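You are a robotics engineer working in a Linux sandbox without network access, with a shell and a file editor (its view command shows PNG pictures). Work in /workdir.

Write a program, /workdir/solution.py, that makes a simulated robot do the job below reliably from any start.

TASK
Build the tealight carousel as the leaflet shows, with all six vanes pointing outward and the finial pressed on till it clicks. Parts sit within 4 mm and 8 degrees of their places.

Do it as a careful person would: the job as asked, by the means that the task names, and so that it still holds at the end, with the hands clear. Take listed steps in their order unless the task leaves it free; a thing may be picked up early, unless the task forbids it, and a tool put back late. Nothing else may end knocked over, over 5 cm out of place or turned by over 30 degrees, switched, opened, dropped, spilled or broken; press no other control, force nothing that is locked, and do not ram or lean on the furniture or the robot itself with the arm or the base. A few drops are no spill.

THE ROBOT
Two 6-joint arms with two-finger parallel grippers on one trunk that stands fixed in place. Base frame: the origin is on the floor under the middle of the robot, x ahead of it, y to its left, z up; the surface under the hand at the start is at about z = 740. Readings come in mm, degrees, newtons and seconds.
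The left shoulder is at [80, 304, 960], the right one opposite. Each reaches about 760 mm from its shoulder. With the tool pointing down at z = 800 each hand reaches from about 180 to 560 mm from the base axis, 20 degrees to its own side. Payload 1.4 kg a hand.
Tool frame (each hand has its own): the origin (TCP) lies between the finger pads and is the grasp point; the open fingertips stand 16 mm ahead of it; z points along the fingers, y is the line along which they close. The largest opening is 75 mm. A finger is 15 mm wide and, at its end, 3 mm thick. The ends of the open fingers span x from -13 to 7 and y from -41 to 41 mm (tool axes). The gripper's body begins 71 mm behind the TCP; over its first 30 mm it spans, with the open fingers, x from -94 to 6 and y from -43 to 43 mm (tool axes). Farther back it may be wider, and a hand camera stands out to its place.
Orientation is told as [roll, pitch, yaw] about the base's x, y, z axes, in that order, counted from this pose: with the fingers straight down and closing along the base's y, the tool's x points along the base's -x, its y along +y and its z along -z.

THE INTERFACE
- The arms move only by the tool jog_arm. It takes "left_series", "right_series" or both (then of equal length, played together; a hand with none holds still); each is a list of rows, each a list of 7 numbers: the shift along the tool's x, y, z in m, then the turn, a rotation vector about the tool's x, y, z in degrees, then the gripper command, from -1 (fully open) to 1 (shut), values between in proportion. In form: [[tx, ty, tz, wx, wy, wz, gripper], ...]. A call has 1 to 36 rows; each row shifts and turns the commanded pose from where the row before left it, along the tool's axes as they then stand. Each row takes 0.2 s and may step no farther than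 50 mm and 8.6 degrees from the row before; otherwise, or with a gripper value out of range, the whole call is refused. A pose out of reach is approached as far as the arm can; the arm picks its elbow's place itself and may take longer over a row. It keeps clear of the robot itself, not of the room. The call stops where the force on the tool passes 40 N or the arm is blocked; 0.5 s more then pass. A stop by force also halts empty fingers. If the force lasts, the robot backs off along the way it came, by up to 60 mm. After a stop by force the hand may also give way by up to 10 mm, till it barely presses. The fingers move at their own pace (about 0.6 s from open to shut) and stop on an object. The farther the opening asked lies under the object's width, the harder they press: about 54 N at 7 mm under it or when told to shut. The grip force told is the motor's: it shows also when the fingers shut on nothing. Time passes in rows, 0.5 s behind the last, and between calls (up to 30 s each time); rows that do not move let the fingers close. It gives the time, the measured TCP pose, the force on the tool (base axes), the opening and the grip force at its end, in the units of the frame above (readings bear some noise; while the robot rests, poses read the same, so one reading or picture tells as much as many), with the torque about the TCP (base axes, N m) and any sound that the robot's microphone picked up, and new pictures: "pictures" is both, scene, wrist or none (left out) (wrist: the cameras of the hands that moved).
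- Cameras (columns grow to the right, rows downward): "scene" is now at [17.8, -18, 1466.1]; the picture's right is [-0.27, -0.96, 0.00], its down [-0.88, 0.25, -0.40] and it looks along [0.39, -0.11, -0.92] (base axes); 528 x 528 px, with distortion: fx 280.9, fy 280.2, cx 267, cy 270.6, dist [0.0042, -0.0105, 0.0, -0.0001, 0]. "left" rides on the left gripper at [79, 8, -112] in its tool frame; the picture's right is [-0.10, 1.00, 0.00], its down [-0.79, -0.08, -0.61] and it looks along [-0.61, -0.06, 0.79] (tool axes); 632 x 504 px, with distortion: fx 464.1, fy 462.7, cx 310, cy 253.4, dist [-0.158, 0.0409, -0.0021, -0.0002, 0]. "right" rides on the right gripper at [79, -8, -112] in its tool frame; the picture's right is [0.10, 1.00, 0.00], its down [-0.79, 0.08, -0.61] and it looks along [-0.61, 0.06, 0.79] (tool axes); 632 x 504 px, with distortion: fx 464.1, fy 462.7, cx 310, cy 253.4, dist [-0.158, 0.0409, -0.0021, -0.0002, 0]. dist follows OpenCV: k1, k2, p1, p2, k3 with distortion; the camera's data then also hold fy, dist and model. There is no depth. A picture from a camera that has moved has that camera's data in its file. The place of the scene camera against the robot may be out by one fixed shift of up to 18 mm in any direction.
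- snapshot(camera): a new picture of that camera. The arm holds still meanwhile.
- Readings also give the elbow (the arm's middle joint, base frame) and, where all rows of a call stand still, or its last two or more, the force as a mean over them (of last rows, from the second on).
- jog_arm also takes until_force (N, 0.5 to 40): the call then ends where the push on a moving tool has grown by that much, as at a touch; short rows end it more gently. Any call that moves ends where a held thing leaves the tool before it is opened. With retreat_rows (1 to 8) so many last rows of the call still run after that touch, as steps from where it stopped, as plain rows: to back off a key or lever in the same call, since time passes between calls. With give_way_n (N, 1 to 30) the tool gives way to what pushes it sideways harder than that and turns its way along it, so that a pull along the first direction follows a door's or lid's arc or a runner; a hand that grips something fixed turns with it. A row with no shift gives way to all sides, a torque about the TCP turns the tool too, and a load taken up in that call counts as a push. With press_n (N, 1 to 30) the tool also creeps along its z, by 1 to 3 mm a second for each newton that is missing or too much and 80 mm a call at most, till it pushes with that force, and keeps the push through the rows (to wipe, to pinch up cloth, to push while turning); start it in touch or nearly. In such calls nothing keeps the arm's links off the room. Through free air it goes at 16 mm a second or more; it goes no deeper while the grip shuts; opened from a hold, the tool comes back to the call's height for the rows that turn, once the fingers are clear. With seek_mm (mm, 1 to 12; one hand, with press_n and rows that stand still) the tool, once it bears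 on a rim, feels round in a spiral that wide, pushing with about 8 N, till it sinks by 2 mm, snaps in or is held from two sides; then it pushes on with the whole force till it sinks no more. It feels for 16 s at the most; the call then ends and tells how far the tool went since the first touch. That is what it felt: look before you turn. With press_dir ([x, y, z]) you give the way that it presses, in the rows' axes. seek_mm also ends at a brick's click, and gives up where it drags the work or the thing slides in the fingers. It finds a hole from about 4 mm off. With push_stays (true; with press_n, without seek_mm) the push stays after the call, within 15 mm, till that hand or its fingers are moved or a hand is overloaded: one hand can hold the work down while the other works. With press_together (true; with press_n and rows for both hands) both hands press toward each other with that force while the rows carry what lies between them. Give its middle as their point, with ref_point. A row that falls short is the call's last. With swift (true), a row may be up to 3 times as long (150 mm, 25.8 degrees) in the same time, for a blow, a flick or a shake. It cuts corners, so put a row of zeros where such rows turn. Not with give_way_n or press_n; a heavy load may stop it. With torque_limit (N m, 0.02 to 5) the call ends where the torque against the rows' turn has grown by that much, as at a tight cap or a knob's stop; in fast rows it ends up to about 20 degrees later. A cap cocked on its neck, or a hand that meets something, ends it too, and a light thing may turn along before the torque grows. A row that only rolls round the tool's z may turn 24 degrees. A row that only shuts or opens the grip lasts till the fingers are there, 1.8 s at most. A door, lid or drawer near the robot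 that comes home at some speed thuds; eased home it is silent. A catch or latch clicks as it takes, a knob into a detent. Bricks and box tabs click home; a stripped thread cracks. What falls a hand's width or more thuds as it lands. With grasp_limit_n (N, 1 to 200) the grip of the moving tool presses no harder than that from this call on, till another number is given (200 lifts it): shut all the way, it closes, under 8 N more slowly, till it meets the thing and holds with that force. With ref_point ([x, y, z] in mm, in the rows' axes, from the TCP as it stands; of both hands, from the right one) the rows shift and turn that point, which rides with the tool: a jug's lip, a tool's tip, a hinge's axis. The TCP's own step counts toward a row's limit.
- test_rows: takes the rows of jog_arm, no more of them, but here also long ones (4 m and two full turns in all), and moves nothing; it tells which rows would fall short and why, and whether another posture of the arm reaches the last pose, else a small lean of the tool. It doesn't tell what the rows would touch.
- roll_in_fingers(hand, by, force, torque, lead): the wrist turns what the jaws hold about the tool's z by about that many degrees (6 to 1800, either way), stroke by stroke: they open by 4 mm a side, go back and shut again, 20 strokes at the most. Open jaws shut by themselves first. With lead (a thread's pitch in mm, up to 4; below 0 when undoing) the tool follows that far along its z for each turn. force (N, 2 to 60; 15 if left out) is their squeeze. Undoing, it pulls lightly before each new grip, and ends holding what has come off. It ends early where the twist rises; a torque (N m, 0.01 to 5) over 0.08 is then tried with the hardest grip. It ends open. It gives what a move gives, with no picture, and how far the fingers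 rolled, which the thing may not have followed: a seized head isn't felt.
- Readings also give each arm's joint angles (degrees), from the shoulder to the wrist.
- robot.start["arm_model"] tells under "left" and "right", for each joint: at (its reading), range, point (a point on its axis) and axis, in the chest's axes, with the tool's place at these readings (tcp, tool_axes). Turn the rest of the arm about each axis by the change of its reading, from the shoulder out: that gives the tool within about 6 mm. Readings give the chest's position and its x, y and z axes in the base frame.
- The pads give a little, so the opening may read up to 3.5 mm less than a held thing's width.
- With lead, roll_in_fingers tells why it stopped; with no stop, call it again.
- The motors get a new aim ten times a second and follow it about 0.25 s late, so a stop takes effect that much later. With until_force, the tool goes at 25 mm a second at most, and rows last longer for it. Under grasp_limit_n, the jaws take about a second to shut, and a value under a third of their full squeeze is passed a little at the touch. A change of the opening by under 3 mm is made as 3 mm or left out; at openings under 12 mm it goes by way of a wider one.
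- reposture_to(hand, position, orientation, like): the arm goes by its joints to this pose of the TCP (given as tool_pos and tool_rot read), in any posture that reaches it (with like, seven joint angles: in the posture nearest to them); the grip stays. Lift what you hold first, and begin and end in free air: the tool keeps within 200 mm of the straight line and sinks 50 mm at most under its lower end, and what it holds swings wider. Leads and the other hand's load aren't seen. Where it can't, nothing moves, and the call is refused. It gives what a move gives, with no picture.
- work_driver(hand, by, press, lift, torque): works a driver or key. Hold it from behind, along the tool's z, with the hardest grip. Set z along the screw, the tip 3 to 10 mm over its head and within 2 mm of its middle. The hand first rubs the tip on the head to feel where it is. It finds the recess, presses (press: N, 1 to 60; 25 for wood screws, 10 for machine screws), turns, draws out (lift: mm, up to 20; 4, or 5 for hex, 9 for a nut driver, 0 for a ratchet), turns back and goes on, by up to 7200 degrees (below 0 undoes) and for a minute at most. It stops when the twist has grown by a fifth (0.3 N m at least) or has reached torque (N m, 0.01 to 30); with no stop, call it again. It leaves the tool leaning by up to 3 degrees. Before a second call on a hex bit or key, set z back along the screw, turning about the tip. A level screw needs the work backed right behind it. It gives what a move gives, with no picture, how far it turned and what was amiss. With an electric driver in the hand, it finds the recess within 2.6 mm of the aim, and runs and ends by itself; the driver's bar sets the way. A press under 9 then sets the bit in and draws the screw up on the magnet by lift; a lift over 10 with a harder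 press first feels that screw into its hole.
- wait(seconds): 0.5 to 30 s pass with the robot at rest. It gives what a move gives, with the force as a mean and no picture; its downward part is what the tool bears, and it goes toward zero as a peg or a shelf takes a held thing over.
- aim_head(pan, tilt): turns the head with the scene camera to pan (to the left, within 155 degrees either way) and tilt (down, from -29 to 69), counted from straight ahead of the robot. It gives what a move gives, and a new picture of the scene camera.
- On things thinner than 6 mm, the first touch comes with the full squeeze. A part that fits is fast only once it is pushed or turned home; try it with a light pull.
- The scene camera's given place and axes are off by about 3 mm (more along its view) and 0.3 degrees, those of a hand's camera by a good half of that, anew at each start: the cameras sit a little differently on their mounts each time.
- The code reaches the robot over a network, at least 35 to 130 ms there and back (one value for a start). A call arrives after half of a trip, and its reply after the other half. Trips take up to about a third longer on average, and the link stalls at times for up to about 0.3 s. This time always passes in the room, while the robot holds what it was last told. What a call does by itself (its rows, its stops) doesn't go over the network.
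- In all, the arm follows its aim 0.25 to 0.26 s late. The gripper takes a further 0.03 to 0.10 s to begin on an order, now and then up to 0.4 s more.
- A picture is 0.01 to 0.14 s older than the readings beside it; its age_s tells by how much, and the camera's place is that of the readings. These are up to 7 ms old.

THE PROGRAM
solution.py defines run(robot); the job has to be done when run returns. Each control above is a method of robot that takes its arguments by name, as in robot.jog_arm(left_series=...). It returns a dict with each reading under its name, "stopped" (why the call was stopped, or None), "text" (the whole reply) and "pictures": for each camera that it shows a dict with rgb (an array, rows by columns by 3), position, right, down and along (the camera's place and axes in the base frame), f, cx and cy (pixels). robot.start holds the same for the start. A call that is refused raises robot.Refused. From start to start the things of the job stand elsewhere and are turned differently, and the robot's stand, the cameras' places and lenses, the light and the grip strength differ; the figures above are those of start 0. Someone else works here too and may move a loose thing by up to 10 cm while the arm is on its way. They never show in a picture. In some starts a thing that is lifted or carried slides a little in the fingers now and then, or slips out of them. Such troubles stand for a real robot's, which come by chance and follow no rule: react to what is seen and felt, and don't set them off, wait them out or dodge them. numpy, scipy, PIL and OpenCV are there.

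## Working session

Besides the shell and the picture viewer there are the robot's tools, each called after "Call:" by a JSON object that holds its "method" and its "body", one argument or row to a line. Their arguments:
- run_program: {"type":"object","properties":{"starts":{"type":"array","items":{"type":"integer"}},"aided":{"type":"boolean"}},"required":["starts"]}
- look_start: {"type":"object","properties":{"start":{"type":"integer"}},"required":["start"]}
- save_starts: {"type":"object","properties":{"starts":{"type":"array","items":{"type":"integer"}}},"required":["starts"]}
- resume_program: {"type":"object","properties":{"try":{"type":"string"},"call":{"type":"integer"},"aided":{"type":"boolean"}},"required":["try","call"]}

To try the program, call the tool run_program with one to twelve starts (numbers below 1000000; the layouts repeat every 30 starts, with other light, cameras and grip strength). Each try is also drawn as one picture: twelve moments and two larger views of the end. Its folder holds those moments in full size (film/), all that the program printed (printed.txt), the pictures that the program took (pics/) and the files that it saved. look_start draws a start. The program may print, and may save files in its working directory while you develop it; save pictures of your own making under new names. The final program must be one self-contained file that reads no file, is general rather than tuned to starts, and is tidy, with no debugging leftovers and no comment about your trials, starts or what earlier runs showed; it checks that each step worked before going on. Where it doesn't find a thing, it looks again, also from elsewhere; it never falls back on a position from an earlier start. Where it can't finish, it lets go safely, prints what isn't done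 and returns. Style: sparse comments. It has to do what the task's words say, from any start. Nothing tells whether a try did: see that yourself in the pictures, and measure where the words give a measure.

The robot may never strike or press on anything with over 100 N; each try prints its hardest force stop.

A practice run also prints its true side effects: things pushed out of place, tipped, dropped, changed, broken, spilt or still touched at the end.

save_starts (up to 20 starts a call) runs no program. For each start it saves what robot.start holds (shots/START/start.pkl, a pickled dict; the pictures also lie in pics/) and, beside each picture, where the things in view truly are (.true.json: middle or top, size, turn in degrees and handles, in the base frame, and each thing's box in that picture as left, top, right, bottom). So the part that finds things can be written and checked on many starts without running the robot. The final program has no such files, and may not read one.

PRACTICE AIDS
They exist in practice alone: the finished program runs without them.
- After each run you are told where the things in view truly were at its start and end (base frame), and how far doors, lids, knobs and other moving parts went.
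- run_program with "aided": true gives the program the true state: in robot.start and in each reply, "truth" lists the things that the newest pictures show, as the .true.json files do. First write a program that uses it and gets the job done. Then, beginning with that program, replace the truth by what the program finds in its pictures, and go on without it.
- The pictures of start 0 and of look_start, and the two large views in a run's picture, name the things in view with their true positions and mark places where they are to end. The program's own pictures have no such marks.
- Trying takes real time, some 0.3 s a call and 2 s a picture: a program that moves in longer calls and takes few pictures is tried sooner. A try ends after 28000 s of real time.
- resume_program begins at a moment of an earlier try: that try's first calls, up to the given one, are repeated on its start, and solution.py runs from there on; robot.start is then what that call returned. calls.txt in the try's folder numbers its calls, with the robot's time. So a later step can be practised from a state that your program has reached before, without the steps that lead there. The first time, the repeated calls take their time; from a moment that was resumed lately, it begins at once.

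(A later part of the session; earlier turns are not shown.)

```bash
cd /workdir && cat src/vision.py
```

```text
# Cues: how the colour changes towards the inside of an outline.
PLAIN, LIGHTER, DARKER, REDDER = (0, 0, 0), (1, 1, 1), (-1, -1, -1), (1, -1, 0)
# Paints: log red/green, log blue/green and log green against the mat, as mean and width.
MAT, WHITE, RED, WALNUT, BEECH, BRASS, FIR = range(7)
PAINTS = [((0, 0, -0.05), (0.04, 0.045, 0.4)), ((0.13, 0.07, 0.52), (0.06, 0.12, 0.22)),
          ((0.92, -0.05, -0.75), (0.17, 0.12, 0.45)), ((0.42, -0.11, -0.65), (0.08, 0.07, 0.4)),
          ((0.37, -0.26, 0.02), (0.07, 0.09, 0.27)), ((0.48, -0.8, -0.5), (0.14, 0.25, 0.6)),
          ((-0.19, -0.28, -0.4), (0.07, 0.07, 0.3))]


class Shape:
    """Sharp edges, turned flanks and convex solids of a part, in its own frame."""

    def __init__(self, step=1.5):
        self.step = step
        self.marks = np.zeros((0, 9))
        self.flanks = np.zeros((0, 8))
        self.balls = np.zeros((0, 4))
        self.solids, self.corners, self.paints = [], [], []

    def mark(self, pts, tangents, cue):
        rows = np.c_[pts, np.broadcast_to(tangents, pts.shape), np.broadcast_to(cue, pts.shape)]
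        self.marks = np.vstack([self.marks, rows])

    def line(self, a, b, cue=PLAIN):
        a, b = np.asarray(a, float), np.asarray(b, float)
        n = max(1, int(np.linalg.norm(b - a) / self.step) - 1)
        self.mark(a + np.outer(np.arange(1, n + 1) / (n + 1), b - a), unit(b - a), cue)

    def outline(self, pts, cue=PLAIN):
        for a, b in zip(pts, np.roll(pts, -1, axis=0)):
            self.line(a, b, cue)

    def circle(self, r, z, at=(0, 0), cue=PLAIN):
        n = max(16, int(2 * math.pi * r / self.step))
        a = np.arange(n) * 2 * math.pi / n
        self.mark(np.c_[at[0] + r * np.cos(a), at[1] + r * np.sin(a), np.full(n, z)], np.c_[-np.sin(a), np.cos(a), 0 * a], cue)

    def solid(self, pts, paint=None):
        pts = np.asarray(pts, float)
        self.solids.append(np.unique(np.round(ConvexHull(pts).equations, 4), axis=0))
        self.corners.append(pts)
        self.paints.append(paint)
        self.balls = np.vstack([self.balls, np.r_[pts.mean(0), np.linalg.norm(pts - pts.mean(0), axis=1).max()]])

    def prism(self, low, high, paint=None, edges="low high side"):
        self.solid(np.vstack([low, high]), paint)
        if "low" in edges:
            self.outline(low)
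        if "high" in edges:
            self.outline(high)
        if "side" in edges:
            for a, b in zip(low, high):
                self.line(a, b)

    def box(self, xs, ys, zs, paint=None, edges="low high side", turn=0):
        self.prism(rectangle(xs, ys, zs[0], turn), rectangle(xs, ys, zs[1], turn), paint, edges)

    def turned(self, profile, paint=None, rims=(), at=(0, 0), cue=PLAIN, flanks=True):
        """A body of revolution from (radius, height) pairs; rims lists the corners that show as circles."""
        a = np.arange(14) * math.pi / 7
        for (r0, z0), (r1, z1) in zip(profile, profile[1:]):
            if z1 - z0 < 0.01:
                continue
            self.solid([(at[0] + r * math.cos(t), at[1] + r * math.sin(t), z) for r, z in ((r0, z0), (r1, z1)) for t in a], paint)
            if flanks:
                n = max(1, int((z1 - z0) / self.step))
                t = (np.arange(n) + 0.5) / n
                rows = np.c_[np.tile(at, (n, 1)), z0 + t * (z1 - z0), r0 + t * (r1 - r0), np.tile([(r1 - r0) / (z1 - z0), *cue], (n, 1))]
                self.flanks = np.vstack([self.flanks, rows])
        for k in rims:
            self.circle(*profile[k], at)

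    def edges(self, eye):
        """Rows of point, direction and cue for the edges as seen from the eye."""
        x, y, z, r, slope = self.flanks[:, :5].T
        dx, dy = eye[0] - x, eye[1] - y
        c = (r + slope * (eye[2] - z)) / np.maximum(np.hypot(dx, dy), 1e-6)
        rows = [self.marks]
        for sign in (-1, 1):
            a = np.arctan2(dy, dx) + sign * np.arccos(np.clip(c, -1, 1))
            tangents = sign * np.c_[slope * np.cos(a), slope * np.sin(a), np.ones(len(a))]
            rows.append(np.c_[x + r * np.cos(a), y + r * np.sin(a), z, tangents, self.flanks[:, 5:]][np.abs(c) < 0.97])
        return np.vstack(rows)

    def distances(self, pts):
        """Roughly how far the points lie outside each solid."""
        return np.array([(pts @ planes[:, :3].T + planes[:, 3]).max(1) for planes in self.solids])

    @cached_property
    def skin(self):
        """Points spread over the solids' surfaces."""
        pts, spacing = [], 4.0
        for corners in self.corners:
            for a, b, c in corners[ConvexHull(corners).simplices]:
                n = int(max(np.linalg.norm([b - a, c - b, a - c], axis=1)) / spacing) + 1
                u, v = np.nonzero(np.tri(n + 1)[::-1])
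                pts.append(a + np.outer(u / n, b - a) + np.outer(v / n, c - a))
        pts = np.vstack(pts)
        return pts[np.unique(np.round(pts / spacing), axis=0, return_index=True)[1]]

    def hides(self, eye, pts, swell=-0.12):
        """Which of the points lie behind this shape's solids."""
        hidden = np.zeros(len(pts), bool)
        rays = pts - eye
        towards = self.balls[:, :3] - eye
        along = towards @ rays.T / np.linalg.norm(rays, axis=1)
        close = (towards ** 2).sum(1)[:, None] - along ** 2 < (self.balls[:, 3:] + max(swell, 0)) ** 2
        for k in np.nonzero(close.any(1))[0]:
            planes, near = self.solids[k], np.nonzero(close[k])[0]
            gap = planes[:, :3] @ eye + planes[:, 3] - swell
            rate = rays[near] @ planes[:, :3].T
            t = -gap / np.where(np.abs(rate) < 1e-9, 1e-9, rate)
            enter = np.where(rate < 0, t, 0).max(1)
            leave = np.where(rate >= 0, t, 1).min(1)
            hidden[near[np.maximum(enter, 0) < np.minimum(leave, 1)]] = True
        return hidden


def rectangle(xs, ys, z, turn=0):
    return np.array([(xs[0], ys[0], z), (xs[1], ys[0], z), (xs[1], ys[1], z), (xs[0], ys[1], z)], float) @ rz(turn).T


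class Picture:
    """A camera picture with its lens, its colour gradients and its paints."""

    def __init__(self, data):
        self.rgb = np.asarray(data["rgb"])
        self.height, self.width = self.rgb.shape[:2]
        self.focal = np.array([data["f"], data.get("fy", data["f"])], float)
        self.centre = np.array([data["cx"], data["cy"]], float)
        self.dist = np.zeros(5) if data.get("dist") is None else np.asarray(data["dist"], float)
        u, _, vt = np.linalg.svd(np.array([data["right"], data["down"], data["along"]], float).T)
        self.read = pose(u @ vt, data["position"])
        self.soft = cv2.GaussianBlur(self.rgb.astype(np.float32), (0, 0), 0.7)
        self.gradients = self.paints = None

    def project(self, pts):
        """Pixels of points in the camera frame, and which of them fall in the picture."""
        depth = np.maximum(pts[..., 2], 1.0)
        x, y = pts[..., 0] / depth, pts[..., 1] / depth
        r2 = x * x + y * y
        k1, k2, p1, p2, k3 = self.dist
        k = 1 + r2 * (k1 + r2 * (k2 + r2 * k3))
        uv = np.stack([x * k + 2 * p1 * x * y + p2 * (r2 + 2 * x * x), y * k + 2 * p2 * x * y + p1 * (r2 + 2 * y * y)], -1)
        uv = uv * self.focal + self.centre
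        inside = (uv[..., 0] > 3) & (uv[..., 0] < self.width - 4) & (uv[..., 1] > 3) & (uv[..., 1] < self.height - 4)
        return uv, inside & (pts[..., 2] > 20) & (r2 < 2.2)

    def rays(self, uv):
        K = np.array([[self.focal[0], 0, self.centre[0]], [0, self.focal[1], self.centre[1]], [0, 0, 1]])
        xy = cv2.undistortPointsIter(np.asarray(uv, float).reshape(-1, 1, 2), K, self.dist, None, None, (3, 20, 1e-6))
        return np.c_[xy.reshape(-1, 2), np.ones(len(xy))]

    def paint_shares(self):
        """How likely each pixel shows each paint, judged against the mat's colour."""
        if self.paints is None:
            red, green, blue = np.log(self.soft + 8).transpose(2, 0, 1)
            tones = np.dstack([red - green, blue - green, green])
            greenish = (np.abs(green - (red + blue) / 2 - 0.135) < 0.06) & (np.abs(red - blue - 0.09) < 0.26)
            tones -= np.median(tones[greenish], axis=0) if greenish.mean() > 0.02 else [-0.1, -0.14, np.median(green)]
            likely = np.array([np.exp(-0.5 * (((tones - mean) / width) ** 2).sum(-1)) for mean, width in np.float32(PAINTS)])
            self.paints = likely / (likely.sum(0) + 0.003)
        return self.paints

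    def silhouette(self, T, shape, paint=None):
        """The pixels that a shape, or its solids of one paint, cover; T takes it into the camera frame."""
        mask = np.zeros((self.height, self.width), np.uint8)
        for corners, own in zip(shape.corners, shape.paints):
            pts = apply(T, corners)
            if paint in (None, own) and pts[:, 2].min() > 5:
                pts[:, :2] = np.clip(pts[:, :2], -1.1 * pts[:, 2:], 1.1 * pts[:, 2:])
                cv2.fillConvexPoly(mask, cv2.convexHull(np.int32(self.project(pts)[0].round())), 1)
        return mask

    def edge_strength(self, uv, normals, cues):
        """How much more the colour changes across than along the given edges, from 0 to 1."""
        if self.gradients is None:
            tone = cv2.GaussianBlur(np.log(self.soft + 25), (0, 0), 0.7)
            self.gradients = cv2.Sobel(tone, -1, 1, 0, scale=1 / 8), cv2.Sobel(tone, -1, 0, 1, scale=1 / 8)
        uv = uv.astype(np.float32)
        gx, gy = (cv2.remap(g, uv[..., 0], uv[..., 1], cv2.INTER_LINEAR) for g in self.gradients)
        nx, ny = (normals[:, k, None].astype(np.float32) for k in (0, 1))
        across, along = gx * nx + gy * ny, gx * ny - gy * nx
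        net = np.maximum(np.sqrt((across ** 2).sum(-1)) - 1.5 * np.sqrt((along ** 2).sum(-1)) - 0.004, 0)
        return net / (net + 0.03) * ((across * cues.astype(np.float32)).sum(-1) >= 0)

    def find_edges(self, uv, normals, cues, reach):
        """Offset along the normal to the likeliest edge at each point, and its weight."""
        half = int(math.ceil(reach)) + 2
        steps = np.arange(-half, half + 0.1, 0.5)
        tangents = normals[:, ::-1] * [1, -1]
        profile = 0
        for side in (-1.5, 0, 1.5):
            grid = ((uv + side * tangents)[:, None] + steps[None, :, None] * normals[:, None]).astype(np.float32)
            profile = profile + cv2.remap(self.soft, grid[..., 0], grid[..., 1], cv2.INTER_CUBIC, borderMode=cv2.BORDER_REPLICATE) / 3
        change = profile[:, 2:] - profile[:, :-2]
        slope = np.linalg.norm(change, axis=2)
        ratio = (change / (profile[:, 1:-1] + 25))[:, 1:-1]
        contrast = np.linalg.norm(ratio, axis=2) * ((ratio * cues[:, None]).sum(2) >= 0)
        a, b, c = slope[:, :-2], slope[:, 1:-1], slope[:, 2:]
        offset = steps[2:-2] + 0.25 * (a - c) / np.minimum(a - 2 * b + c, -1e-6) * ((b > a) & (b >= c))
        weight = np.clip((contrast - 0.012) / (contrast + 0.03), 0, 1) * ((b > a) & (b >= c) & (b > 2.2) & (np.abs(offset) <= reach))
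        best = np.argmax(weight * np.exp(-(offset / (0.9 * reach)) ** 2), axis=1)
        rows = np.arange(len(uv))
        return offset[rows, best], weight[rows, best]


class Fit:
    """Poses of hands and parts, adjusted together until their edges match the pictures."""

    def __init__(self):
        self.poses, self.free, self.shapes, self.blockers = {}, [], {}, []
        self.views, self.ties, self.muted = [], [], []
        self.scores, self.evidence, self.grounds = {}, {}, {}

    def add(self, name, T, shape=None, spread=None, parent=None, rest=None):
        """A body; with spread (mm x3, degrees x3, its own axes) it may move that far from its rest against its parent."""
        self.poses[name] = T.copy()
        if shape is not None:
            self.shapes[name] = shape
        if spread is not None:
            if rest is None:
                rest = T if parent is None else inv(self.poses[parent]) @ T
            self.free.append(name)
            self.tie(name, parent, rest, spread)

    def tie(self, name, parent, rest, spread):
        self.ties.append((name, parent, inv(rest), 1 / np.r_[spread[:3], np.radians(spread[3:])]))

    def block(self, name, shape, swell=1.0):
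        self.blockers.append((name, shape, swell))

    def view(self, picture, carrier, mount):
        self.views.append((picture, carrier, mount))

    def camera(self, view):
        return self.poses[view[1]] @ view[2]

    def samples(self, view, name, spacing=3.0):
        """The visible edge points of a body, thinned out to an even spacing in the picture."""
        eye, T = self.camera(view)[:3, 3], self.poses[name]
        marks = self.shapes[name].edges(apply(inv(T), eye))
        uv, normals, ok = self.imaged(view, name, marks)
        keep = np.nonzero(ok)[0]
        for other, shape, swell in [(n, s, -0.12 if n == name else 0.3) for n, s in self.shapes.items()] + self.blockers:
            if len(keep) and (other != name or swell < 0):
                back = inv(self.poses[other])
                keep = keep[~shape.hides(apply(back, eye), apply(back @ T, marks[keep, :3]), swell)]
        cells = np.floor(uv[keep] / spacing) @ [2, 4000] + (np.abs(normals[keep, 0]) > 0.7)
        return marks[keep[np.unique(cells, return_index=True)[1]]]

    def imaged(self, view, name, marks):
        T = inv(self.camera(view)) @ self.poses[name]
        uv, ok = view[0].project(apply(T, marks[:, :3]))
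        along = view[0].project(apply(T, marks[:, :3] + 0.1 * marks[:, 3:6]))[0] - uv
        size = np.linalg.norm(along, axis=1)
        return uv, along[:, ::-1] * [1, -1] / np.maximum(size, 1e-9)[:, None], ok & (size > 0.02)

    def indexed(self):
        return {name: 6 * k for k, name in enumerate(self.free)}

    def prior(self):
        index = self.indexed()
        H, g = np.zeros((6 * len(index),) * 2), np.zeros(6 * len(index))
        for tie in self.ties:
            miss, J = self.tie_rows(tie, index)
            H += J.T @ J
            g += J.T @ miss
        return H, g

    def step(self, delta):
        for name, k in self.indexed().items():
            self.poses[name] = nudged(self.poses[name], delta[k:k + 6])

    def search(self, names=None, views=None):
        """Coarse match: patches of edges vote over their shifts, and the poses that suit them best are taken."""
        index = self.indexed()
        H, g = self.prior()
        views = self.views if views is None else views
        names = self.shapes if names is None else names
        H += sum(known for (k, name), known in self.evidence.items() if name not in names or self.views[k] not in views)
        cover = np.linalg.inv(H)
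        patches = []
        for view in views:
            for name in names:
                marks = self.samples(view, name, 4.0)
                if len(marks) < 8:
                    continue
                marks = marks[::1 + len(marks) // 320]
                uv, normals, _ = self.imaged(view, name, marks)
                size = np.clip(np.ptp(uv, axis=0).max() / 3.5, 30, 80)
                cells = np.floor((uv - uv.min(0)) / size) @ [1, 100]
                for cell in np.unique(cells):
                    own = cells == cell
                    middle = np.tile(marks[own].mean(0), (2, 1))
                    J = self.edge_rows(view, name, middle, np.zeros((2, 2)), np.eye(2), index)[1]
                    reach = int(np.clip(2.8 * np.sqrt(np.diag(J @ cover @ J.T).max()), 4, 48))
                    span = np.arange(-reach, reach + 1.0)
                    shifts = np.stack(np.meshgrid(span, span), -1).reshape(-1, 1, 2)
                    votes = view[0].edge_strength(uv[own] + shifts, normals[own], marks[own, 6:]).sum(1)
                    patches.append((J, reach, votes.reshape(len(span), -1).astype(np.float32)))
        if not patches:
            return self
        root = np.linalg.cholesky(cover)
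        axes = root @ np.linalg.svd(np.vstack([p[0] for p in patches]) @ root, full_matrices=False)[2].T[:, :18]
        random = np.random.default_rng(0)
        best = np.zeros((1, axes.shape[1]))
        gain = np.sqrt(np.mean([np.sum((J @ axes) ** 2, axis=0) for J, _, _ in patches], axis=0))
        for blur in (None, 4, 3, 2, 2, 1, 1, 0, 0):
            jitter = 1.0 if blur is None else np.minimum((blur + 0.8) / np.maximum(gain, 1e-6), 0.5)
            count = 6000 if blur is None else 1800
            tries = np.vstack([best, best[random.integers(len(best), size=count)] + jitter * random.normal(size=(count, len(gain)))])
            score = -0.25 * (tries ** 2).sum(1)
            for J, reach, votes in patches:
                if blur != 0:
                    width = 4 if blur is None else blur
                    votes = cv2.GaussianBlur(cv2.dilate(votes, np.ones((width + 1 | 1,) * 2, np.uint8)), (0, 0), 0.5 * width)
                at = (tries @ (J @ axes).T + reach).astype(np.float32)
                score += cv2.remap(votes, at[None, :, 0], at[None, :, 1], cv2.INTER_LINEAR)[0]
            best = tries[np.argsort(-score)[:200 if blur is None or blur > 2 else 60]]
        self.step(axes @ best[0])
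        return self

    def solve(self, reaches=(3, 2.5, 2, 1.5), names=None):
        """Fine match of the named bodies' edges, each within so many pixels; bodies that don't match lose their say."""
        index = self.indexed()
        for turn, reach in enumerate(reaches):
            if turn % 2 == 0:
                sets = [(k, name, self.samples(view, name)) for k, view in enumerate(self.views)
                        for name in self.shapes if (names is None or name in names) and (view, name) not in self.muted]
                sets = [s for s in sets if len(s[2]) > 3]
            found = []
            for k, name, marks in sets:
                uv, normals, _ = self.imaged(self.views[k], name, marks)
                offset, weight = self.views[k][0].find_edges(uv, normals, marks[:, 6:], reach)
                share = np.mean((np.abs(offset) < 1.2) & (weight > 0.25))
                found.append((uv + offset[:, None] * normals, normals, weight, np.clip(5 * share - 1.5, 0, 1) if reach <= 2 else 1))
            for _ in range(2):
                H, g = self.prior()
                self.scores, self.evidence, self.grounds = {}, {}, {}
                for (k, name, marks), (goal, normals, weight, say) in zip(sets, found):
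                    miss, J, slope = self.edge_rows(self.views[k], name, marks, goal, normals, index)
                    w = say * weight / (1 + (miss / (0.4 * reach)) ** 2) ** 2 / max(1.0, 0.4 * reach) ** 2
                    self.evidence[k, name] = J.T @ (J * w[:, None])
                    H += self.evidence[k, name]
                    g += J.T @ (miss * w)
                    hit = (np.abs(miss) < 0.8) & (weight > 0.25)
                    self.scores[k, name] = int(hit.sum()), len(miss)
                    self.grounds[k, name] = np.array([slope[hit].T @ slope[hit], slope.T @ slope])
                self.step(np.linalg.solve(H, g))
        return self

    def edge_rows(self, view, name, marks, goal, normals, index):
        picture, carrier, mount = view
        T = inv(self.camera(view)) @ self.poses[name]
        seen = apply(T, marks[:, :3])
        uv = picture.project(seen)[0]
        grad = np.stack([((picture.project(seen + 0.01 * e)[0] - uv) * normals).sum(1) * 100 for e in np.eye(3)], 1)
        J = np.zeros((len(marks), 6 * len(index)))
        if name in index:
            own = grad @ T[:3, :3]
            J[:, index[name]:index[name] + 6] += np.c_[own, np.cross(marks[:, :3], own)]
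        if carrier in index:
            own = grad @ mount[:3, :3].T
            J[:, index[carrier]:index[carrier] + 6] -= np.c_[own, np.cross(apply(mount, seen), own)]
        return ((goal - uv) * normals).sum(1), J, grad @ T[:3, :3] / np.linalg.norm(grad, axis=1, keepdims=True)

    def tie_rows(self, tie, index):
        name, parent, back, weight = tie
        relative = self.poses[name] if parent is None else inv(self.poses[parent]) @ self.poses[name]
        error = back @ relative
        J = np.zeros((6, 6 * len(index)))
        own = np.eye(6)
        own[:3, :3] = error[:3, :3]
        if name in index:
            J[:, index[name]:index[name] + 6] = own
        if parent in index:
            J[:, index[parent]:index[parent] + 6] = -own @ adjoint(inv(relative))
        return -twist(error) * weight, J * weight[:, None]

    def match(self, name, view=None):
        """The share of a body's visible edge points that were found, and their number."""
        hits, count = np.sum([(0, 0)] + [s for (k, n), s in self.scores.items() if n == name and view in (None, k)], axis=0)
        return hits / max(count, 1), count

    def firmness(self, name):
        """The share of found edge points among those that pin a body down, in its worst direction."""
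        hits, every = np.sum([np.array([np.eye(3)] * 2)] + [g for (k, n), g in self.grounds.items() if n == name], axis=0)
        return np.linalg.eigvals(np.linalg.solve(every, hits)).real.min()


def adjoint(T):
    R, (x, y, z) = T[:3, :3], T[:3, 3]
    return np.block([[R, np.array([[0, -z, y], [z, 0, -x], [-y, x, 0]]) @ R], [np.zeros((3, 3)), R]])
```

```bash
cd /workdir && cat src/bench.py
```

```text
class Part:
    """A part on the bench, in a hand or in its seat: its pose is kept against whatever carries it."""

    def __init__(self, kind, T):
        self.kind, self.shape = kind, kind.shape
        self.holder = kind.holder
        self.attach(None, T, (1.5, 1.5, 0.4, kind.sway, kind.sway, 1.5))

    def attach(self, parent, local, play, seat=None):
        self.parent, self.local, self.play = parent, local, play
        self.rest = local if seat is None else seat

    @property
    def pose(self):
        return self.local if self.parent is None else self.parent.pose @ self.local

    @property
    def seated(self):
        return isinstance(self.parent, Part)

    @property
    def held(self):
        return isinstance(self.parent, Arm)

    @property
    def loose(self):
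        return self.parent is None and self.kind is not BASE

    @property
    def leeway(self):
        """How far the part may have got from its place unnoticed, in mm and degrees."""
        if self.held:
            return 4, 0.8, 4, 2, 8, 5
        return (1, 1, 3, 1.5, 1.5, 20) if self.seated else (7, 7, 0.6, 1.5, 1.5, 10)

    def moved(self, local):
        """Takes a measured pose; the pose that is expected next follows it only where the part is free to move."""
        self.local = local
        if self.held:
            self.rest = local
        elif not self.seated or self.kind in (TURNTABLE, HUB):
            place = self.rest[:3, 3] if self.seated else (local[0, 3], local[1, 3], self.rest[2, 3])
            self.rest = pose(rz(heading(local @ inv(self.rest))) @ self.rest[:3, :3], place)


class Bench:
    """What is known of the parts and the hands, kept up to date from the hand cameras."""

    def __init__(self, arms):
        self.arms = arms
        self.parts, self.fixtures, self.sightings = [], [], []
        self.height, self.lost_at = 745.0, None
        self.frame, self.extent = np.eye(4), np.array([(0, -900, 0), (900, 900, 0)])

    def all(self, kind):
        return [part for part in self.parts if part.kind is kind]

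    def missing(self):
        return [kind for kind in KINDS if len(self.all(kind)) < kind.count]

    def lose(self, part):
        self.lost_at = part.pose[:3, 3]
        self.parts.remove(part)
        if part.held:
            part.parent.held = None

    def solids(self, but=()):
        bodies = [(part.pose, shape) for part in self.parts for shape in (part.shape, part.holder) if shape and part not in but]
        return bodies + self.fixtures

    def hidden(self, eye, points, arm):
        """Which points are out of sight from one arm's camera at this place."""
        other = arm.partner
        bodies = self.solids() + [(other.pose, hand_shape(other.opening, other.side))]
        return np.any([shape.hides(apply(inv(T), eye), apply(inv(T), points)) for T, shape in bodies], axis=0)

    def headroom(self, points):
        """The gap to the bench and the robot's trunk; beside the parts counts as cluttered, behind them as walled."""
        x, y, _ = np.moveaxis(apply(inv(self.frame), points), -1, 0)
        low, high = self.extent
        aside = np.maximum(low[1] - y, y - high[1])
        above = points[..., 2] - self.height
        trunk = np.hypot(np.maximum(points[..., 0] - 152, 0), np.maximum(points[..., 2] - 835, 0)) - 6
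        return np.min([above, np.maximum(70 - aside, above - 120), high[0] + 65 - x, trunk], axis=0)

    def measure_area(self):
        self.frame = spin(wrap(heading(self.all(BASE)[0].pose), 180))
        points = np.vstack([apply(inv(self.frame) @ part.pose, part.kind.sparse) for part in self.parts])
        self.extent = points.min(0), points.max(0)

    def regauge(self, arm):
        """Notes where a hand has found itself, then shifts and turns the map to suit all such readings."""
        self.sightings.append((arm.read, arm.pose))
        read, seen = np.array(self.sightings).transpose(1, 0, 2, 3)
        a, b = ((T[:, :3, 3] - T[:, :3, 3].mean(0)) @ [1, 1j, 0] for T in (read, seen))
        turns = np.radians([heading(r @ inv(s)) for r, s in self.sightings])
        R = rz(np.angle(np.sum(a * b.conj() + 130 ** 2 * np.exp(1j * turns)), deg=True))
        G = pose(R, read[:, :3, 3].mean(0) - R @ seen[:, :3, 3].mean(0))
        self.sightings = [(r, G @ s) for r, s in self.sightings]
        self.height += G[2, 3]
        for part in self.parts:
            part.local, part.rest = G @ part.local, G @ part.rest
        for other in self.arms:
            if other.seen_at is not None:
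                other.error = inv(other.read) @ G @ other.pose

    def model(self, pictures, unsure, astray=()):
        fit = Fit()
        for arm in self.arms:
            fit.add(arm, arm.pose, spread=(7, 7, 7, 2.5, 2.5, 2.5) if arm in astray else arm.doubt() if arm in pictures else None)
            fit.block(arm, hand_shape(arm.opening, arm.side), 1.0 if arm in pictures else 6.0)
        for arm, picture in pictures.items():
            fit.view(picture, arm, arm.mount)
        for part in sorted(self.parts, key=self.depth):
            spread, rest = (unsure[part], part.local) if part in unsure else (part.play, part.rest)
            fit.add(part, part.pose, part.shape, spread, part.parent, rest)
            if part.held:
                fit.ties.pop()
                fit.tie(part.parent, part, inv(rest), spread)
            if part.holder:
                fit.block(part, part.holder, 0.3)
        for number, (T, shape) in enumerate(self.fixtures):
            fit.add(number, T)
            fit.block(number, shape)
        return fit

    def depth(self, part):
        return 1 + self.depth(part.parent) if part.seated else 0

    def look(self, arms, unsure=None, focus=(), pictures=None):
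        """Locates hands and parts in fresh pictures; unsure maps parts to how far off they may be."""
        unsure = unsure or {}
        pictures = pictures or {arm: arm.picture() for arm in arms}
        fits = [self.locate(pictures, unsure)]
        amiss = [part for part in self.parts if (part.held or part in focus or part in unsure) and self.missed(fits[0], part, 0.72)]
        astray = [arm for arm in pictures if self.sighting(fits[0], arm)[0] < 0.65 and self.sighting(fits[0], arm)[1] > 30]
        if amiss or astray:
            fits.append(self.locate(pictures, {**unsure, **{part: part.leeway for part in amiss}}, astray))
            if len(pictures) > 1:
                fits.append(self.locate(pictures, unsure, astray, late=[arm for arm in pictures if arm.held]))
        merits = [sum(hits - 0.3 * count for hits, count in fit.scores.values()) for fit in fits]
        merits[0] += 5 + 0.02 * abs(merits[0])
        fit = fits[np.argmax(merits)]
        self.absorb(fit)
        return fit

    def locate(self, pictures, unsure, astray=(), late=()):
        """Fits the hands to the standing parts, then the unsure parts; the late hands are placed by their load first."""
        fit = self.model(pictures, unsure, astray)
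        steady = [part for part in self.parts if part not in unsure and not part.held]
        doubted = [view for view in fit.views if view[1].doubt()[3] > 0.25 or view[1] in astray]
        fit.muted = [(view, part) for view in fit.views if view[1] in late for part in steady]
        for view in doubted:
            if view[1] not in late:
                fit.search(steady, [view])
        known = list(steady)
        for part in sorted((part for part in self.parts if part not in steady), key=self.depth):
            fit.solve((3, 2.5), known).search([part])
            known.append(part)
        if fit.muted:
            fit.solve()
            fit.muted = []
            fit.search(steady, [view for view in fit.views if view[1] in late])
        return fit.solve()

    def absorb(self, fit):
        sighted = [arm for arm in self.arms if self.sighted(fit, arm)]
        for arm in self.arms:
            if arm in sighted or (arm.partner in sighted and arm.held and self.found(fit, arm.held)):
                arm.error, arm.seen_at = inv(arm.read) @ fit.poses[arm], arm.q
        for part in self.parts:
            if self.found(fit, part) and (sighted or part.held):
                part.moved(fit.poses[part] if part.parent is None else inv(fit.poses[part.parent]) @ fit.poses[part])

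    @staticmethod
    def sighting(fit, arm):
        """The share of the standing parts' edges that an arm's camera has found, and their number."""
        scores = [score for (k, part), score in fit.scores.items() if fit.views[k][1] is arm and not part.held]
        hits, count = np.sum([(0, 0)] + scores, axis=0)
        return hits / max(count, 1), count

    def sighted(self, fit, arm):
        share, count = self.sighting(fit, arm)
        return share > 0.55 and share * count > 35

    @staticmethod
    def found(fit, part):
        share, count = fit.match(part)
        return share > 0.55 and count > 12 and fit.firmness(part) > 0.22

    @staticmethod
    def missed(fit, part, least=0.4):
        share, count = fit.match(part)
        return count > 20 and (share < least or fit.firmness(part) < 0.4 * least)

    def discover(self, arm, picture, kinds=KINDS):
        """Adds the missing parts that a picture shows."""
        for kind in kinds:
            if kind not in self.missing() or MISTAKEN_FOR.get(kind) in self.missing() or (kind is not BASE and not self.parts):
                continue
            for T in self.propose(arm, picture, kind):
                if kind in self.missing() and self.vacant(kind, T):
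                    self.confirm(arm, picture, Part(kind, T))

    def refind(self, fit):
        """Looks in the same pictures for the loose parts that a fit has missed."""
        for picture, arm, _ in fit.views:
            for part in [part for part in self.parts if part.loose and self.missed(fit, part, 0.3) and self.sighted(fit, arm)]:
                self.parts.remove(part)
                self.discover(arm, picture, [part.kind])
                if part.kind in self.missing():
                    self.parts.append(part)

    def vacant(self, kind, T):
        pts = apply(T, kind.skin[::1 + len(kind.skin) // 150])
        return all(np.mean(part.shape.distances(apply(inv(part.pose), pts)).min(0) < 3) < 0.15 for part in self.parts)

    def open_pixels(self, arm, picture, but=None):
        """Where the picture shows neither a hand nor a known part."""
        back = inv(arm.pose @ arm.mount)
        bodies = [(other.pose, hand_shape(other.opening, other.side)) for other in self.arms] + self.fixtures
        bodies += [(part.pose, shape) for part in self.parts for shape in (part.shape, part.holder) if shape and part is not but]
        covered = np.max([picture.silhouette(back @ T, shape) for T, shape in bodies], axis=0)
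        covered[int(0.83 * picture.height):] = 1
        return cv2.dilate(covered, np.ones((5, 5), np.uint8)) == 0

    def propose(self, arm, picture, kind):
        """Poses on the bench at which a part's paints would explain the picture, best first."""
        camera, shares, clear = arm.pose @ arm.mount, picture.paint_shares(), self.open_pixels(arm, picture)
        random = np.random.default_rng(0)
        standing = shift(z=self.height) @ kind.standing
        probes = {paint: [apply(standing, pts) for pts in pair] for paint, pair in kind.probes.items()}

        def score(places):
            turn = np.exp(1j * places[:, 2:])
            total, seen = 0, 0
            for paint, pair in probes.items():
                for pts, sign in zip(pair, (1, -1)):
                    flat = (pts[:, 0] + 1j * pts[:, 1]) * turn + places[:, :1] + 1j * places[:, 1:2]
                    uv, ok = picture.project(apply(inv(camera), np.stack([flat.real, flat.imag, pts[:, 2] + 0 * flat.real], -1)))
                    u, v = np.int32(uv.round() * ok[..., None]).transpose(2, 0, 1)
                    ok &= clear[v, u]
                    total = total + sign * ((shares[paint][v, u] * ok).sum(1) + (sign < 0) * 2) / (ok.sum(1) + 3)
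                    seen = seen + ok.mean(1)
            return total / len(probes) * np.clip(seen / len(probes) / 1.4, 0, 1)

        paint = kind.paint
        by_mat = cv2.blur(shares[MAT], (61, 61)) > 0.15
        v, u = np.nonzero((shares[paint] > 0.6) & clear & by_mat)
        if len(u) < 25:
            return []
        pick = random.integers(len(u), size=3000)
        rays = picture.rays(np.c_[u[pick], v[pick]]) @ camera[:3, :3].T
        anchors = probes[paint][0][random.integers(len(probes[paint][0]), size=len(pick))]
        hits = camera[:3, 3] + rays * ((anchors[:, 2] - camera[2, 3]) / np.minimum(rays[:, 2], -0.05))[:, None]
        turns = random.uniform(0, math.radians(kind.period), len(pick))
        flat = hits[:, 0] + 1j * hits[:, 1] - (anchors[:, 0] + 1j * anchors[:, 1]) * np.exp(1j * turns)
        places = np.c_[flat.real, flat.imag, turns]
        size = np.linalg.norm(probes[paint][0][:, :2], axis=1).max()
        for step in (8, 5, 3, 2, 1, 0):
            scores = score(places)
            order, best = np.argsort(-scores), []
            while len(order) and len(best) < (kind.count + 4) * (4 if step > 4 else 1):
                best.append(order[0])
                apart = places[order] - places[order[0]]
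                apart[:, 2] = 0.8 * size * wrap(apart[:, 2], math.radians(kind.period or 1))
                order = order[np.linalg.norm(apart, axis=1) > (12 if step > 4 else 25)]
            leaders, scores = places[best], scores[best]
            jitter = random.normal(size=(1200, 3)) * step * np.array([1, 1, (kind.period > 0) * 1.5 / size])
            places = np.vstack([leaders, leaders[random.integers(len(leaders), size=1200)] + jitter])
        return [pose(rz(math.degrees(turn)), (x, y, 0)) @ standing for (x, y, turn), s in zip(leaders, scores) if s > 0.3]

    def confirm(self, arm, picture, part):
        """Keeps a proposed part if its edges and paints are there."""
        first = part.kind is BASE and arm.seen_at is None
        self.parts.append(part)
        fit = self.model({arm: picture}, {part: (8, 8, 8 if first else 0.5, part.kind.sway, part.kind.sway, 7)})
        fit.tie(part, arm, inv(arm.pose) @ part.pose, (9, 9, 9, 9, 9, 9))
        fit.solve((2.5, 2), self.parts[:-1]).search([part])
        fit.ties.pop()
        fit.solve((5, 4, 3, 2.5, 2, 1.5))
        share, count = fit.match(part)
        back = inv(fit.camera(fit.views[0])) @ fit.poses[part]
        paint = part.kind.paint
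        pixels = (picture.silhouette(back, part.shape, paint) > 0)
        shown = pixels & self.open_pixels(arm, picture, part)
        painted = picture.paint_shares()[paint][shown].sum() / max(shown.sum(), 1)
        good = self.found(fit, part) and fit.firmness(part) > 0.4 and min(painted, shown.sum() / (pixels.sum() + 1)) > 0.55
        self.note(part, share, count, fit.firmness(part), painted, shown.sum() / max(pixels.sum(), 1), good)
        if not good:
            self.parts.pop()
            return
        if first:
            self.height = part.rest[2, 3] = fit.poses[part][2, 3]
        self.absorb(fit)

    def note(self, *args):
        pass
```

```bash
cd /workdir && cat src/job.py
```

```text
class Grip:
    """How a kind of part is held: which point of the fingers meets it at what height, and from which sides."""

    def __init__(self, depth, height, width, leans, best, force=200, lift=30, hover=(70, 0), spare=26,
                 turns=range(0, 360, 10), offsets=(0,), sways=(0,)):
        self.width, self.force, self.lift, self.hover, self.opening = width, force, lift, hover, min(width + spare, 60)
        self.poses, self.costs = [], []
        for turn, lean, offset, sway in itertools.product(turns, leans, offsets, sways):
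            pinch = shift(0, offset, height(lean) if callable(height) else height) @ pose(ry(sway))
            self.poses.append(pinch @ pointing(turn, lean) @ shift(0.3 * (10 - depth), 0, -depth))
            self.costs.append(0.4 * abs(lean - best) + 0.5 * abs(sway))
        self.poses, self.costs = np.array(self.poses), np.array(self.costs)

    def before(self, grasp, share=1.0):
        return shift(z=share * self.hover[1]) @ grasp @ shift(z=-share * self.hover[0])


def below(top):
    """The lowest grip on a long part that leaves its top clear of the gripper's body."""
    return lambda lean: top + 8 - 64 / math.cos(math.radians(lean))


GRIPS = {
    TEALIGHT: Grip(12, 13.8, 38, range(0, 45, 5), 10, force=25),
    TURNTABLE: Grip(2, below(PIN_TOP), 8.8, range(10, 55, 5), 15, lift=40),
    POST: Grip(2, 126, 14, range(10, 50, 5), 15, lift=40),
    BEAM: Grip(10, 6, 26, range(-20, 45, 10), 10, hover=(20, 45), spare=18, turns=(-90, 90), offsets=(-30, 30), sways=range(-30, 31, 5)),
    HUB: Grip(7, 30, 22, range(0, 45, 5), 15),
    VANE: Grip(8, 12, 13, range(0, 45, 5), 15, lift=40, hover=(15, 45), turns=(0,)),
    FINIAL: Grip(7, 15, 19, range(10, 50, 5), 15),
}


class Seat:
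    """Where a part belongs on another, the heights at which it has to pass a rim, and how it may be turned."""

    def __init__(self, kind, parent, local, gates, turns=range(0, 360, 10), play=(0.2, 0.2, 0.3, 0.5, 0.5, 1), forces=(), guides=None):
        self.kind, self.parent, self.local, self.gates = kind, parent, local, gates
        self.play, self.forces, self.guides = play, forces, guides or {}
        self.depth = max(gates, default=0)
        self.turns = np.array([spin(turn) for turn in turns])

    @property
    def pose(self):
        return self.local if self.parent is None else self.parent.pose @ self.local

    def offset(self, part):
        return (inv(self.pose) @ part.pose)[:3, 3]

    def middle(self, gate):
        """How far the parts that have to pass through at this height stand off their places."""
        places = [apply(inv(self.local) @ part.local @ inv(part.rest) @ self.local, (0, 0, gate)) for part in self.guides.get(gate, ())]
        return np.mean(places or [np.zeros(3)], axis=0) * [1, 1, 0]


class Job:
    def __init__(self, robot):
        self.robot = robot
        self.arms = [Arm(robot, side) for side in ("left", "right")]
        self.arms[0].partner, self.arms[1].partner = self.arms[::-1]
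        self.bench = Bench(self.arms)
        self.spots = []

    def note(self, *args):
        pass

    def travel(self, arm, goal):
        if np.abs(goal - arm.q).max() < 0.5:
            return
        path = Room(self.bench, arm).route(goal)
        if path is None:
            self.park(arm.partner)
            path = Room(self.bench, arm).route(goal)
        if path is None:
            raise Trouble(f"the {arm.side} arm finds no way")
        arm.follow(path)

    def station(self, arm, inward, lean=10):
        """A posture high above the bench, swung so many degrees towards the other arm."""
        swing = inward if arm.side == "right" else -inward
        place = arm.chain.foot + rz(swing) @ [235, 0, 0]
        return arm.chain.ik(pointing(swing, lean, (place[0], place[1], self.bench.height + 290)))

    def park(self, arm):
        goal = self.station(arm, -25)
        if np.abs(goal - arm.q).max() > 3:
            path = Room(self.bench, arm).route(goal)
            if path is None:
                raise Trouble(f"the {arm.side} arm finds no way back")
            arm.follow(path)

    def make_way(self, arm, poses):
        """Parks the other arm if it is near to these poses of the hand."""
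        if Room(self.bench, arm).apart(*arm.balls(arm.joints_for(poses), WIDE_OPEN, arm.load())).min() < TRAVEL_GAP:
            self.park(arm.partner)

    def scan(self, arm, goal, doubtful=()):
        """Looks for missing parts from one posture, and returns the known ones that it saw; doubtful ones may be dropped."""
        bench = self.bench
        if arm.opening < WIDE_OPEN - 3:
            arm.fingers(WIDE_OPEN)
        self.travel(arm, goal)
        fit = bench.look([arm], focus=doubtful)
        if bench.parts and not bench.sighted(fit, arm):
            return []
        seen = [part for part in bench.parts if bench.found(fit, part)]
        for part in doubtful:
            if bench.missed(fit, part) and part.loose:
                bench.lose(part)
        bench.discover(arm, fit.views[0][0])
        return seen or bench.parts[:1]

    def stations(self):
        left, right = self.arms
        for lean, step in ((10, 0), (24, 12), (0, -12), (17, 6)):
            for arm, angles in ((right, (25, 0, -25, -48)), (left, (45, 20, -5))):
                for angle in angles:
                    yield arm, self.station(arm, angle + step, lean)

    def survey(self):
        """Looks over the bench with both hands until every part has been seen from two places."""
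        bench, sure = self.bench, set()
        for number, (arm, goal) in enumerate(self.stations()):
            seen = self.scan(arm, goal, [part for part in bench.parts if part not in sure])
            if seen:
                sure.update(seen)
                bench.regauge(arm)
            self.note('survey', arm.side, goal[0], [k.name for k in self.bench.missing()], [p.kind.name for p in bench.parts if p not in sure])
            if not bench.missing() and (sure.issuperset(bench.parts) or number > 12):
                return bench.measure_area()
        raise Trouble("not found: " + ", ".join(kind.name for kind in bench.missing()))

    def search(self, near):
        """Looks for a lost part, first around the place where it was last known."""
        bench = self.bench
        ring = np.array([rz(a) @ [70, 0, 0] + [near[0], near[1], bench.height + 30] for a in range(0, 360, 45)])
        free = sorted((arm for arm in self.arms if not arm.held), key=lambda arm: np.linalg.norm(arm.pose[:3, 3] - near))
        eye = None
        for arm in free * 2:
            goal = Room(bench, arm).viewpoint(ring, eye, (340, 420))
            if goal is not None and bench.missing():
                self.scan(arm, goal)
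                eye = (arm.pose @ arm.mount)[:3, 3]
        for arm, goal in self.stations():
            if arm in free and bench.missing():
                self.scan(arm, goal)
        if bench.missing():
            raise Trouble("not found again: " + ", ".join(kind.name for kind in bench.missing()))

    def ease(self, arm, poses):
        """The cost of each series of hand poses for the arm's joints; infinite where one is out of reach."""
        q = arm.joints_for(poses).reshape(*poses.shape[:-2], 6)
        margin = arm.chain.margin(q).min(0)
        return np.where(margin > 4, np.maximum(20 - margin, 0) + 0.12 * (np.abs(q[0, ..., 5]) + np.abs(q[0, ..., 4] - 90)), np.inf)

    def clear(self, room, poses, opening):
        q = room.arm.joints_for(poses)
        return room.clearance(np.vstack([q, (q[0] + q[1:]) / 2]), opening).min()

    def placings(self, seat, grasps):
        """For each turn in the seat and each grasp: the hand's pose when seated, hovering and drawn back."""
        seated = (seat.pose @ seat.turns)[:, None] @ grasps
        return np.array([seated, shift(z=seat.depth + 24) @ seated, seated @ shift(z=-40)])

    def choose_grasp(self, part, seat, at=None):
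        """The cost, arm and grasp that suit both the part's place and its seat best, or None."""
        grip, options = GRIPS[part.kind], []
        grasps = (part.pose if at is None else at) @ grip.poses
        picks = np.array([grasps, shift(z=grip.lift) @ grasps, grip.before(grasps)])
        for arm in self.arms:
            costs = self.ease(arm, picks) + grip.costs
            usable = np.nonzero(np.isfinite(costs))[0]
            if len(usable):
                places = self.placings(seat, grip.poses[usable])
                totals = self.ease(arm, places) + costs[usable]
                room = Room(self.bench, arm, [part], alone=True)
                options += [(totals[t, k], room, usable[k], places[:, t, k]) for t, k in zip(*np.nonzero(np.isfinite(totals)))]
        best, gaps, tried = None, {}, 0
        for cost, room, k, places in sorted(options, key=lambda option: option[0]):
            if tried > 250 or (best and best[0] < cost):
                break
            if (room, k) not in gaps:
                gaps[room, k] = self.clear(room, picks[:, k], grip.opening)
            if gaps[room, k] > 0:
                tried += 1
                gap = min(gaps[room, k], self.clear(room, places, grip.width + 12))
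                if gap > 0 and (best is None or cost + 2 * max(6 - gap, 0) < best[0]):
                    best = cost + 2 * max(6 - gap, 0), room.arm, grip.poses[k]
        return best

    def choose_turn(self, arm, seat):
        places = self.placings(seat, inv(arm.held.local)[None])[:, :, 0]
        costs, room = self.ease(arm, places), Room(self.bench, arm, alone=True)
        for k in np.nonzero(np.isfinite(costs))[0]:
            costs[k] += 3 * max(8 - self.clear(room, places[:, k], arm.opening + 12), 0)
        if not np.isfinite(costs.min()):
            raise Trouble("its seat is out of reach")
        return seat.turns[np.argmin(costs)]

    def fetch(self, seat):
        """Takes up a part for the seat, if need be by way of a free spot that both hands reach."""
        loose = sorted((part for part in self.bench.all(seat.kind) if not part.seated), key=lambda part: part.pose[0, 3])
        for part in loose:
            choice = self.choose_grasp(part, seat)
            if choice:
                return self.pick(choice[1], part, choice[2])
        part, options = loose[0], []
        for spot in self.spots if seat.kind.holder is None else []:
            halt = Seat(seat.kind, None, shift(*spot, self.bench.height), [])
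            if self.bench.vacant(seat.kind, halt.pose):
                first, second = self.choose_grasp(part, halt), self.choose_grasp(part, seat, halt.pose)
                if first and second:
                    options.append((first[0] + second[0], first, halt))
        if not options:
            raise Trouble(f"the {seat.kind.name} can't be reached")
        _, (_, arm, grasp), halt = min(options, key=lambda option: option[0])
        self.place(self.pick(arm, part, grasp), halt)
        return self.fetch(seat)

    def check(self, arm, part):
        """Looks at a part that is about to be gripped."""
        fit = self.bench.look([arm], focus=[part])
        self.bench.refind(fit)
        if part in self.bench.parts and self.bench.missed(fit, part):
            self.bench.lose(part)
        if part not in self.bench.parts:
            raise Trouble(f"the {part.kind.name} is not where it was")

    def pick(self, arm, part, grasp):
        grip, bench = GRIPS[part.kind], self.bench
        self.note('GRASP', part.kind.name, arm.side, tilt(grasp @ pose(DOWN)), heading(part.pose @ grasp @ pose(DOWN)))
        arm.fingers(grip.opening)
        self.make_way(arm, np.array([part.pose @ grasp, shift(z=grip.lift) @ part.pose @ grasp, grip.before(part.pose @ grasp)]))
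        self.travel(arm, arm.joints_for(grip.before(part.pose @ grasp)))
        self.check(arm, part)
        arm.line(grip.before(part.pose @ grasp, 0.4))
        self.check(arm, part)
        for _ in range(3):
            arm.reach(part.pose @ grasp, grip.before(part.pose @ grasp, 0.35), 1.6)
            self.check(arm, part)
            if np.linalg.norm((part.pose @ grasp - arm.pose)[:3, 3]) < 3:
                break
        else:
            raise Trouble(f"the hand doesn't get to the {part.kind.name}")
        local, place = inv(arm.pose) @ part.pose, part.pose
        arm.fingers(0, grasp_limit_n=grip.force)
        self.note('opening', arm.opening)
        if not arm.holds(part) or arm.opening > grip.width + 5:
            raise Trouble(f"the fingers missed the {part.kind.name}")
        if part.holder:
            bench.fixtures.append((place, part.holder))
            part.holder = None
        elif part.kind in (TEALIGHT, HUB):
            self.spots.append(place[:2, 3])
        local[1, 3] -= apply(local, grasp[:3, 3])[1]
        arm.held = part
        part.attach(arm, local, (0.5, 0.15, 0.5, 0.3, 0.7, 0.4))
        arm.line(shift(z=grip.lift) @ arm.pose, pace=6)
        bench.look([arm], {part: (1.5, 0.4, 1.5, 1.5, 3, 2)})
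        return arm

    def watch(self, arm, points, poses):
        """Brings the other hand's camera to where it sees the points from the side, clear of these hand poses."""
        other = arm.partner
        goal = Room(self.bench, other, ahead=arm.joints_for(poses)).viewpoint(points, (arm.pose @ arm.mount)[:3, 3])
        if goal is None:
            return [arm]
        if other.opening < WIDE_OPEN - 3:
            other.fingers(WIDE_OPEN)
        if np.abs(goal - other.q).max() > 3:
            self.travel(other, goal)
        return [arm, other]

    def hand_at(self, arm, seat, turn, height, trim=(0, 0, 0)):
        return seat.pose @ shift(*trim) @ shift(z=height) @ turn @ inv(arm.held.local)

    def inspect(self, eyes, seat):
        fit = self.bench.look(eyes, focus=[seat.parent] if seat.parent else [])
        if seat.parent and self.bench.missed(fit, seat.parent):
            raise Trouble(f"the {seat.parent.kind.name} is not where it was")
        return fit

    def place(self, arm, seat):
        part, bench = arm.held, self.bench
        turn = self.choose_turn(arm, seat)
        seated = self.hand_at(arm, seat, turn, 0)
        poses = np.array([seated, seated @ shift(z=-40), self.hand_at(arm, seat, turn, seat.depth + 26)])
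        self.make_way(arm, poses)
        self.travel(arm, arm.joints_for(poses[2]))
        ring = np.array([rz(a) @ [14, 0, z] for a in range(0, 360, 45) for z in (seat.depth + 2, seat.depth + 12)])
        eyes = self.watch(arm, apply(seat.pose, ring), poses[:2])
        self.inspect(eyes, seat)
        self.note('hover', offset_of(part, seat), len(eyes))
        for gate in seat.gates:
            self.enter(arm, seat, turn, eyes, gate)
        self.sink(arm, seat, turn)
        self.inspect(eyes, seat)
        self.note('sunk', offset_of(part, seat))
        if np.linalg.norm(seat.offset(part)) > (3.5 if seat.gates else 6):
            raise Trouble(f"the {part.kind.name} doesn't go home")
        if seat.forces and not arm.press(part.local[:3, 3], seat.forces):
            raise Trouble(f"the {part.kind.name} doesn't click")
        arm.held = None
        part.attach(seat.parent, seat.local @ turn, seat.play)
        arm.fingers(arm.opening + 14)
        arm.line(arm.pose @ shift(z=-40), pace=8)
        fit = bench.look(eyes, {part: (1, 1, 2, 2, 2, 3)})
        self.note('END', offset_of(part, seat), fit.match(part))
        if bench.missed(fit, part):
            bench.lose(part)
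            raise Trouble(f"the {part.kind.name} has left its seat")
        return arm, part

    def enter(self, arm, seat, turn, eyes, gate):
        """Taps the part lightly on a rim, correcting by sight, until it slips past."""
        part, trim = arm.held, np.zeros(3)

        def hand(height):
            return self.hand_at(arm, seat, turn, gate + height, trim + seat.middle(gate))

        def seen():
            self.inspect(eyes, seat)
            self.note('seen', gate, offset_of(part, seat), seat.middle(gate))
            return seat.offset(part) - seat.middle(gate) - [0, 0, gate]

        if gate < seat.depth:
            self.sink(arm, seat, turn, gate + 7, seat.middle(gate))
            if np.linalg.norm(seen()[:2]) < 1.2:
                self.sink(arm, seat, turn, gate - 4, seat.middle(gate))
                if seen()[2] < -2.6:
                    return
        for attempt in range(9):
            if attempt % 3 == 0:
                trim[:] = 0
                arm.reach(hand(6), hand(23), 1.3, part.local[:3, 3], 3)
                self.inspect(eyes, seat)
            arm.approach(hand(-4.5), hand(14), part.local[:3, 3])
            self.note('tap', seat.offset(part) - [0, 0, gate], arm.force)
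            offset = seen()
            if offset[2] < -2.4:
                return
            trim[:2] -= np.clip(0.5 * offset[:2], -1, 1)
        raise Trouble(f"the {part.kind.name} doesn't go in")

    def sink(self, arm, seat, turn, until=0, trim=(0, 0, 0)):
        part = arm.held
        for _ in range(14):
            before = seat.offset(part)[2]
            arm.line(self.hand_at(arm, seat, turn, max(before - 8, until - 1.5), trim), pace=3, free=False)
            now = seat.offset(part)
            self.note('sink', now, arm.force)
            if now[2] < until + 1 or now[2] > before - 1:
                break

    def turn_hub(self, arm, hub, vane, by):
        """Swings the hub round with the open fingers on both sides of a vane."""
        grip, bench = GRIPS[VANE], self.bench
        axis = hub.parent.pose @ shift(z=SHOULDER)
        forks = shift(z=3) @ vane.pose @ grip.poses
        sweeps = np.array([axis @ spin(angle) @ inv(axis) @ forks for angle in np.linspace(0, by + math.copysign(6.5, by), 7)])
        costs = self.ease(arm, np.concatenate([sweeps, shift(z=30) @ sweeps])) + grip.costs
        if not np.isfinite(costs.min()):
            raise Trouble("the hub can't be turned from here")
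        sweep = sweeps[:, np.argmin(costs)]
        arm.fingers(23)
        self.travel(arm, arm.joints_for(shift(z=28) @ sweep[0]))
        arm.line(sweep[0], pace=4)
        arm.follow(arm.joints_for(sweep[1:]), pace=8, free=False)
        hub.local = hub.rest = hub.rest @ spin(by)
        arm.line(shift(z=30) @ arm.pose, pace=6)
        bench.look(self.arms, {hub: (0.3, 0.3, 0.3, 0.5, 0.5, 10), hub.parent: (0.2, 0.2, 0.2, 0.4, 0.4, 25)})

    def withdraw(self):
        """Gets both hands clear of the parts after a step has gone wrong, and finds what has been lost."""
        bench = self.bench
        for arm in self.arms:
            if arm.held and not arm.holds(arm.held):
                bench.lose(arm.held)
            if not arm.held and arm.grip > 0.9:
                arm.fingers(arm.opening + 16)
            for _ in range(5):
                if Room(bench, arm, alone=True).clearance(arm.q, load=arm.load())[0] > 8:
                    break
                arm.line(shift(z=25) @ arm.pose if arm.held else shift(z=10) @ arm.pose @ shift(z=-25), pace=6)
        if bench.missing():
            self.search(bench.lost_at)

    def persist(self, step, *args):
        """Does a step, starting it afresh whenever it goes wrong."""
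        for attempt in range(6):
            try:
                if attempt:
                    self.withdraw()
                return step(*args)
            except Trouble as trouble:
                self.note('TROUBLE', trouble)
                last = trouble
        raise last

    def fit(self, seat):
        holding = [arm for arm in self.arms if arm.held]
        return self.place(holding[0] if holding else self.fetch(seat), seat)

    def align(self, arm, vane, bearing, tolerance):
        """Turns the hub until a vane points the given way."""
        for _ in range(3):
            by = wrap(bearing - heading(vane.pose))
            self.note('HUB', by)
            if abs(by) < tolerance:
                return
            self.turn_hub(arm, vane.parent, vane, by)
        if abs(wrap(bearing - heading(vane.pose))) > 12:
            raise Trouble("the hub doesn't turn")

    def build(self):
        """Follows the leaflet, and yields the name of each step before it begins."""
        yield "finding the parts"
        self.survey()
        base = self.bench.all(BASE)[0]

        def put(*args, **options):
            return self.persist(self.fit, Seat(*args, **options))

        yield "tealights"
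        for x, y in sorted(RINGS, key=lambda at: -apply(base.pose, (*at, 0))[0]):
            put(TEALIGHT, base, shift(x, y, SLAB), [6.2])
        yield "turntable"
        _, turntable = put(TURNTABLE, base, shift(z=8), [14], (0, 120, 240), (0.2, 0.2, 0.2, 0.4, 0.4, 3))
        yield "posts"
        sides = sorted((-POST_SPAN, POST_SPAN), key=lambda y: apply(base.pose, (0, y, 0))[1])
        posts = [put(POST, base, shift(0, y, 8), [14])[1] for y in sides]
        yield "beam"
        put(BEAM, base, shift(z=162), [84, 38.5, 14], (0, 180), guides={84: [turntable], 38.5: [turntable], 14: posts})
        yield "hub"
        _, hub = put(HUB, turntable, shift(z=SHOULDER), [45], range(30, 390, 60), (0.2, 0.2, 0.2, 0.5, 0.5, 3))
        yield "vanes"
        bearing = 30 + wrap(heading(base.pose), 60)
        first = 60 * round((bearing - heading(hub.pose)) / 60)
        for k in range(6):
            socket = spin(first + 60 * k) @ shift(SOCKET_RADIUS, 0, SOCKET_TOP)
            arm, vane = put(VANE, hub, socket, [14], (0,), (0.3, 0.3, 0.3, 1, 2, 1.5))
            self.persist(self.align, arm, vane, *((bearing - 60, 9) if k < 5 else (bearing, 4)))
        yield "finial"
        put(FINIAL, turntable, shift(z=SHOULDER + HUB_HEIGHT), [9], forces=range(8, 37, 4))
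        yield "clearing the hands"
        for arm in self.arms:
            self.persist(self.park, arm)
```

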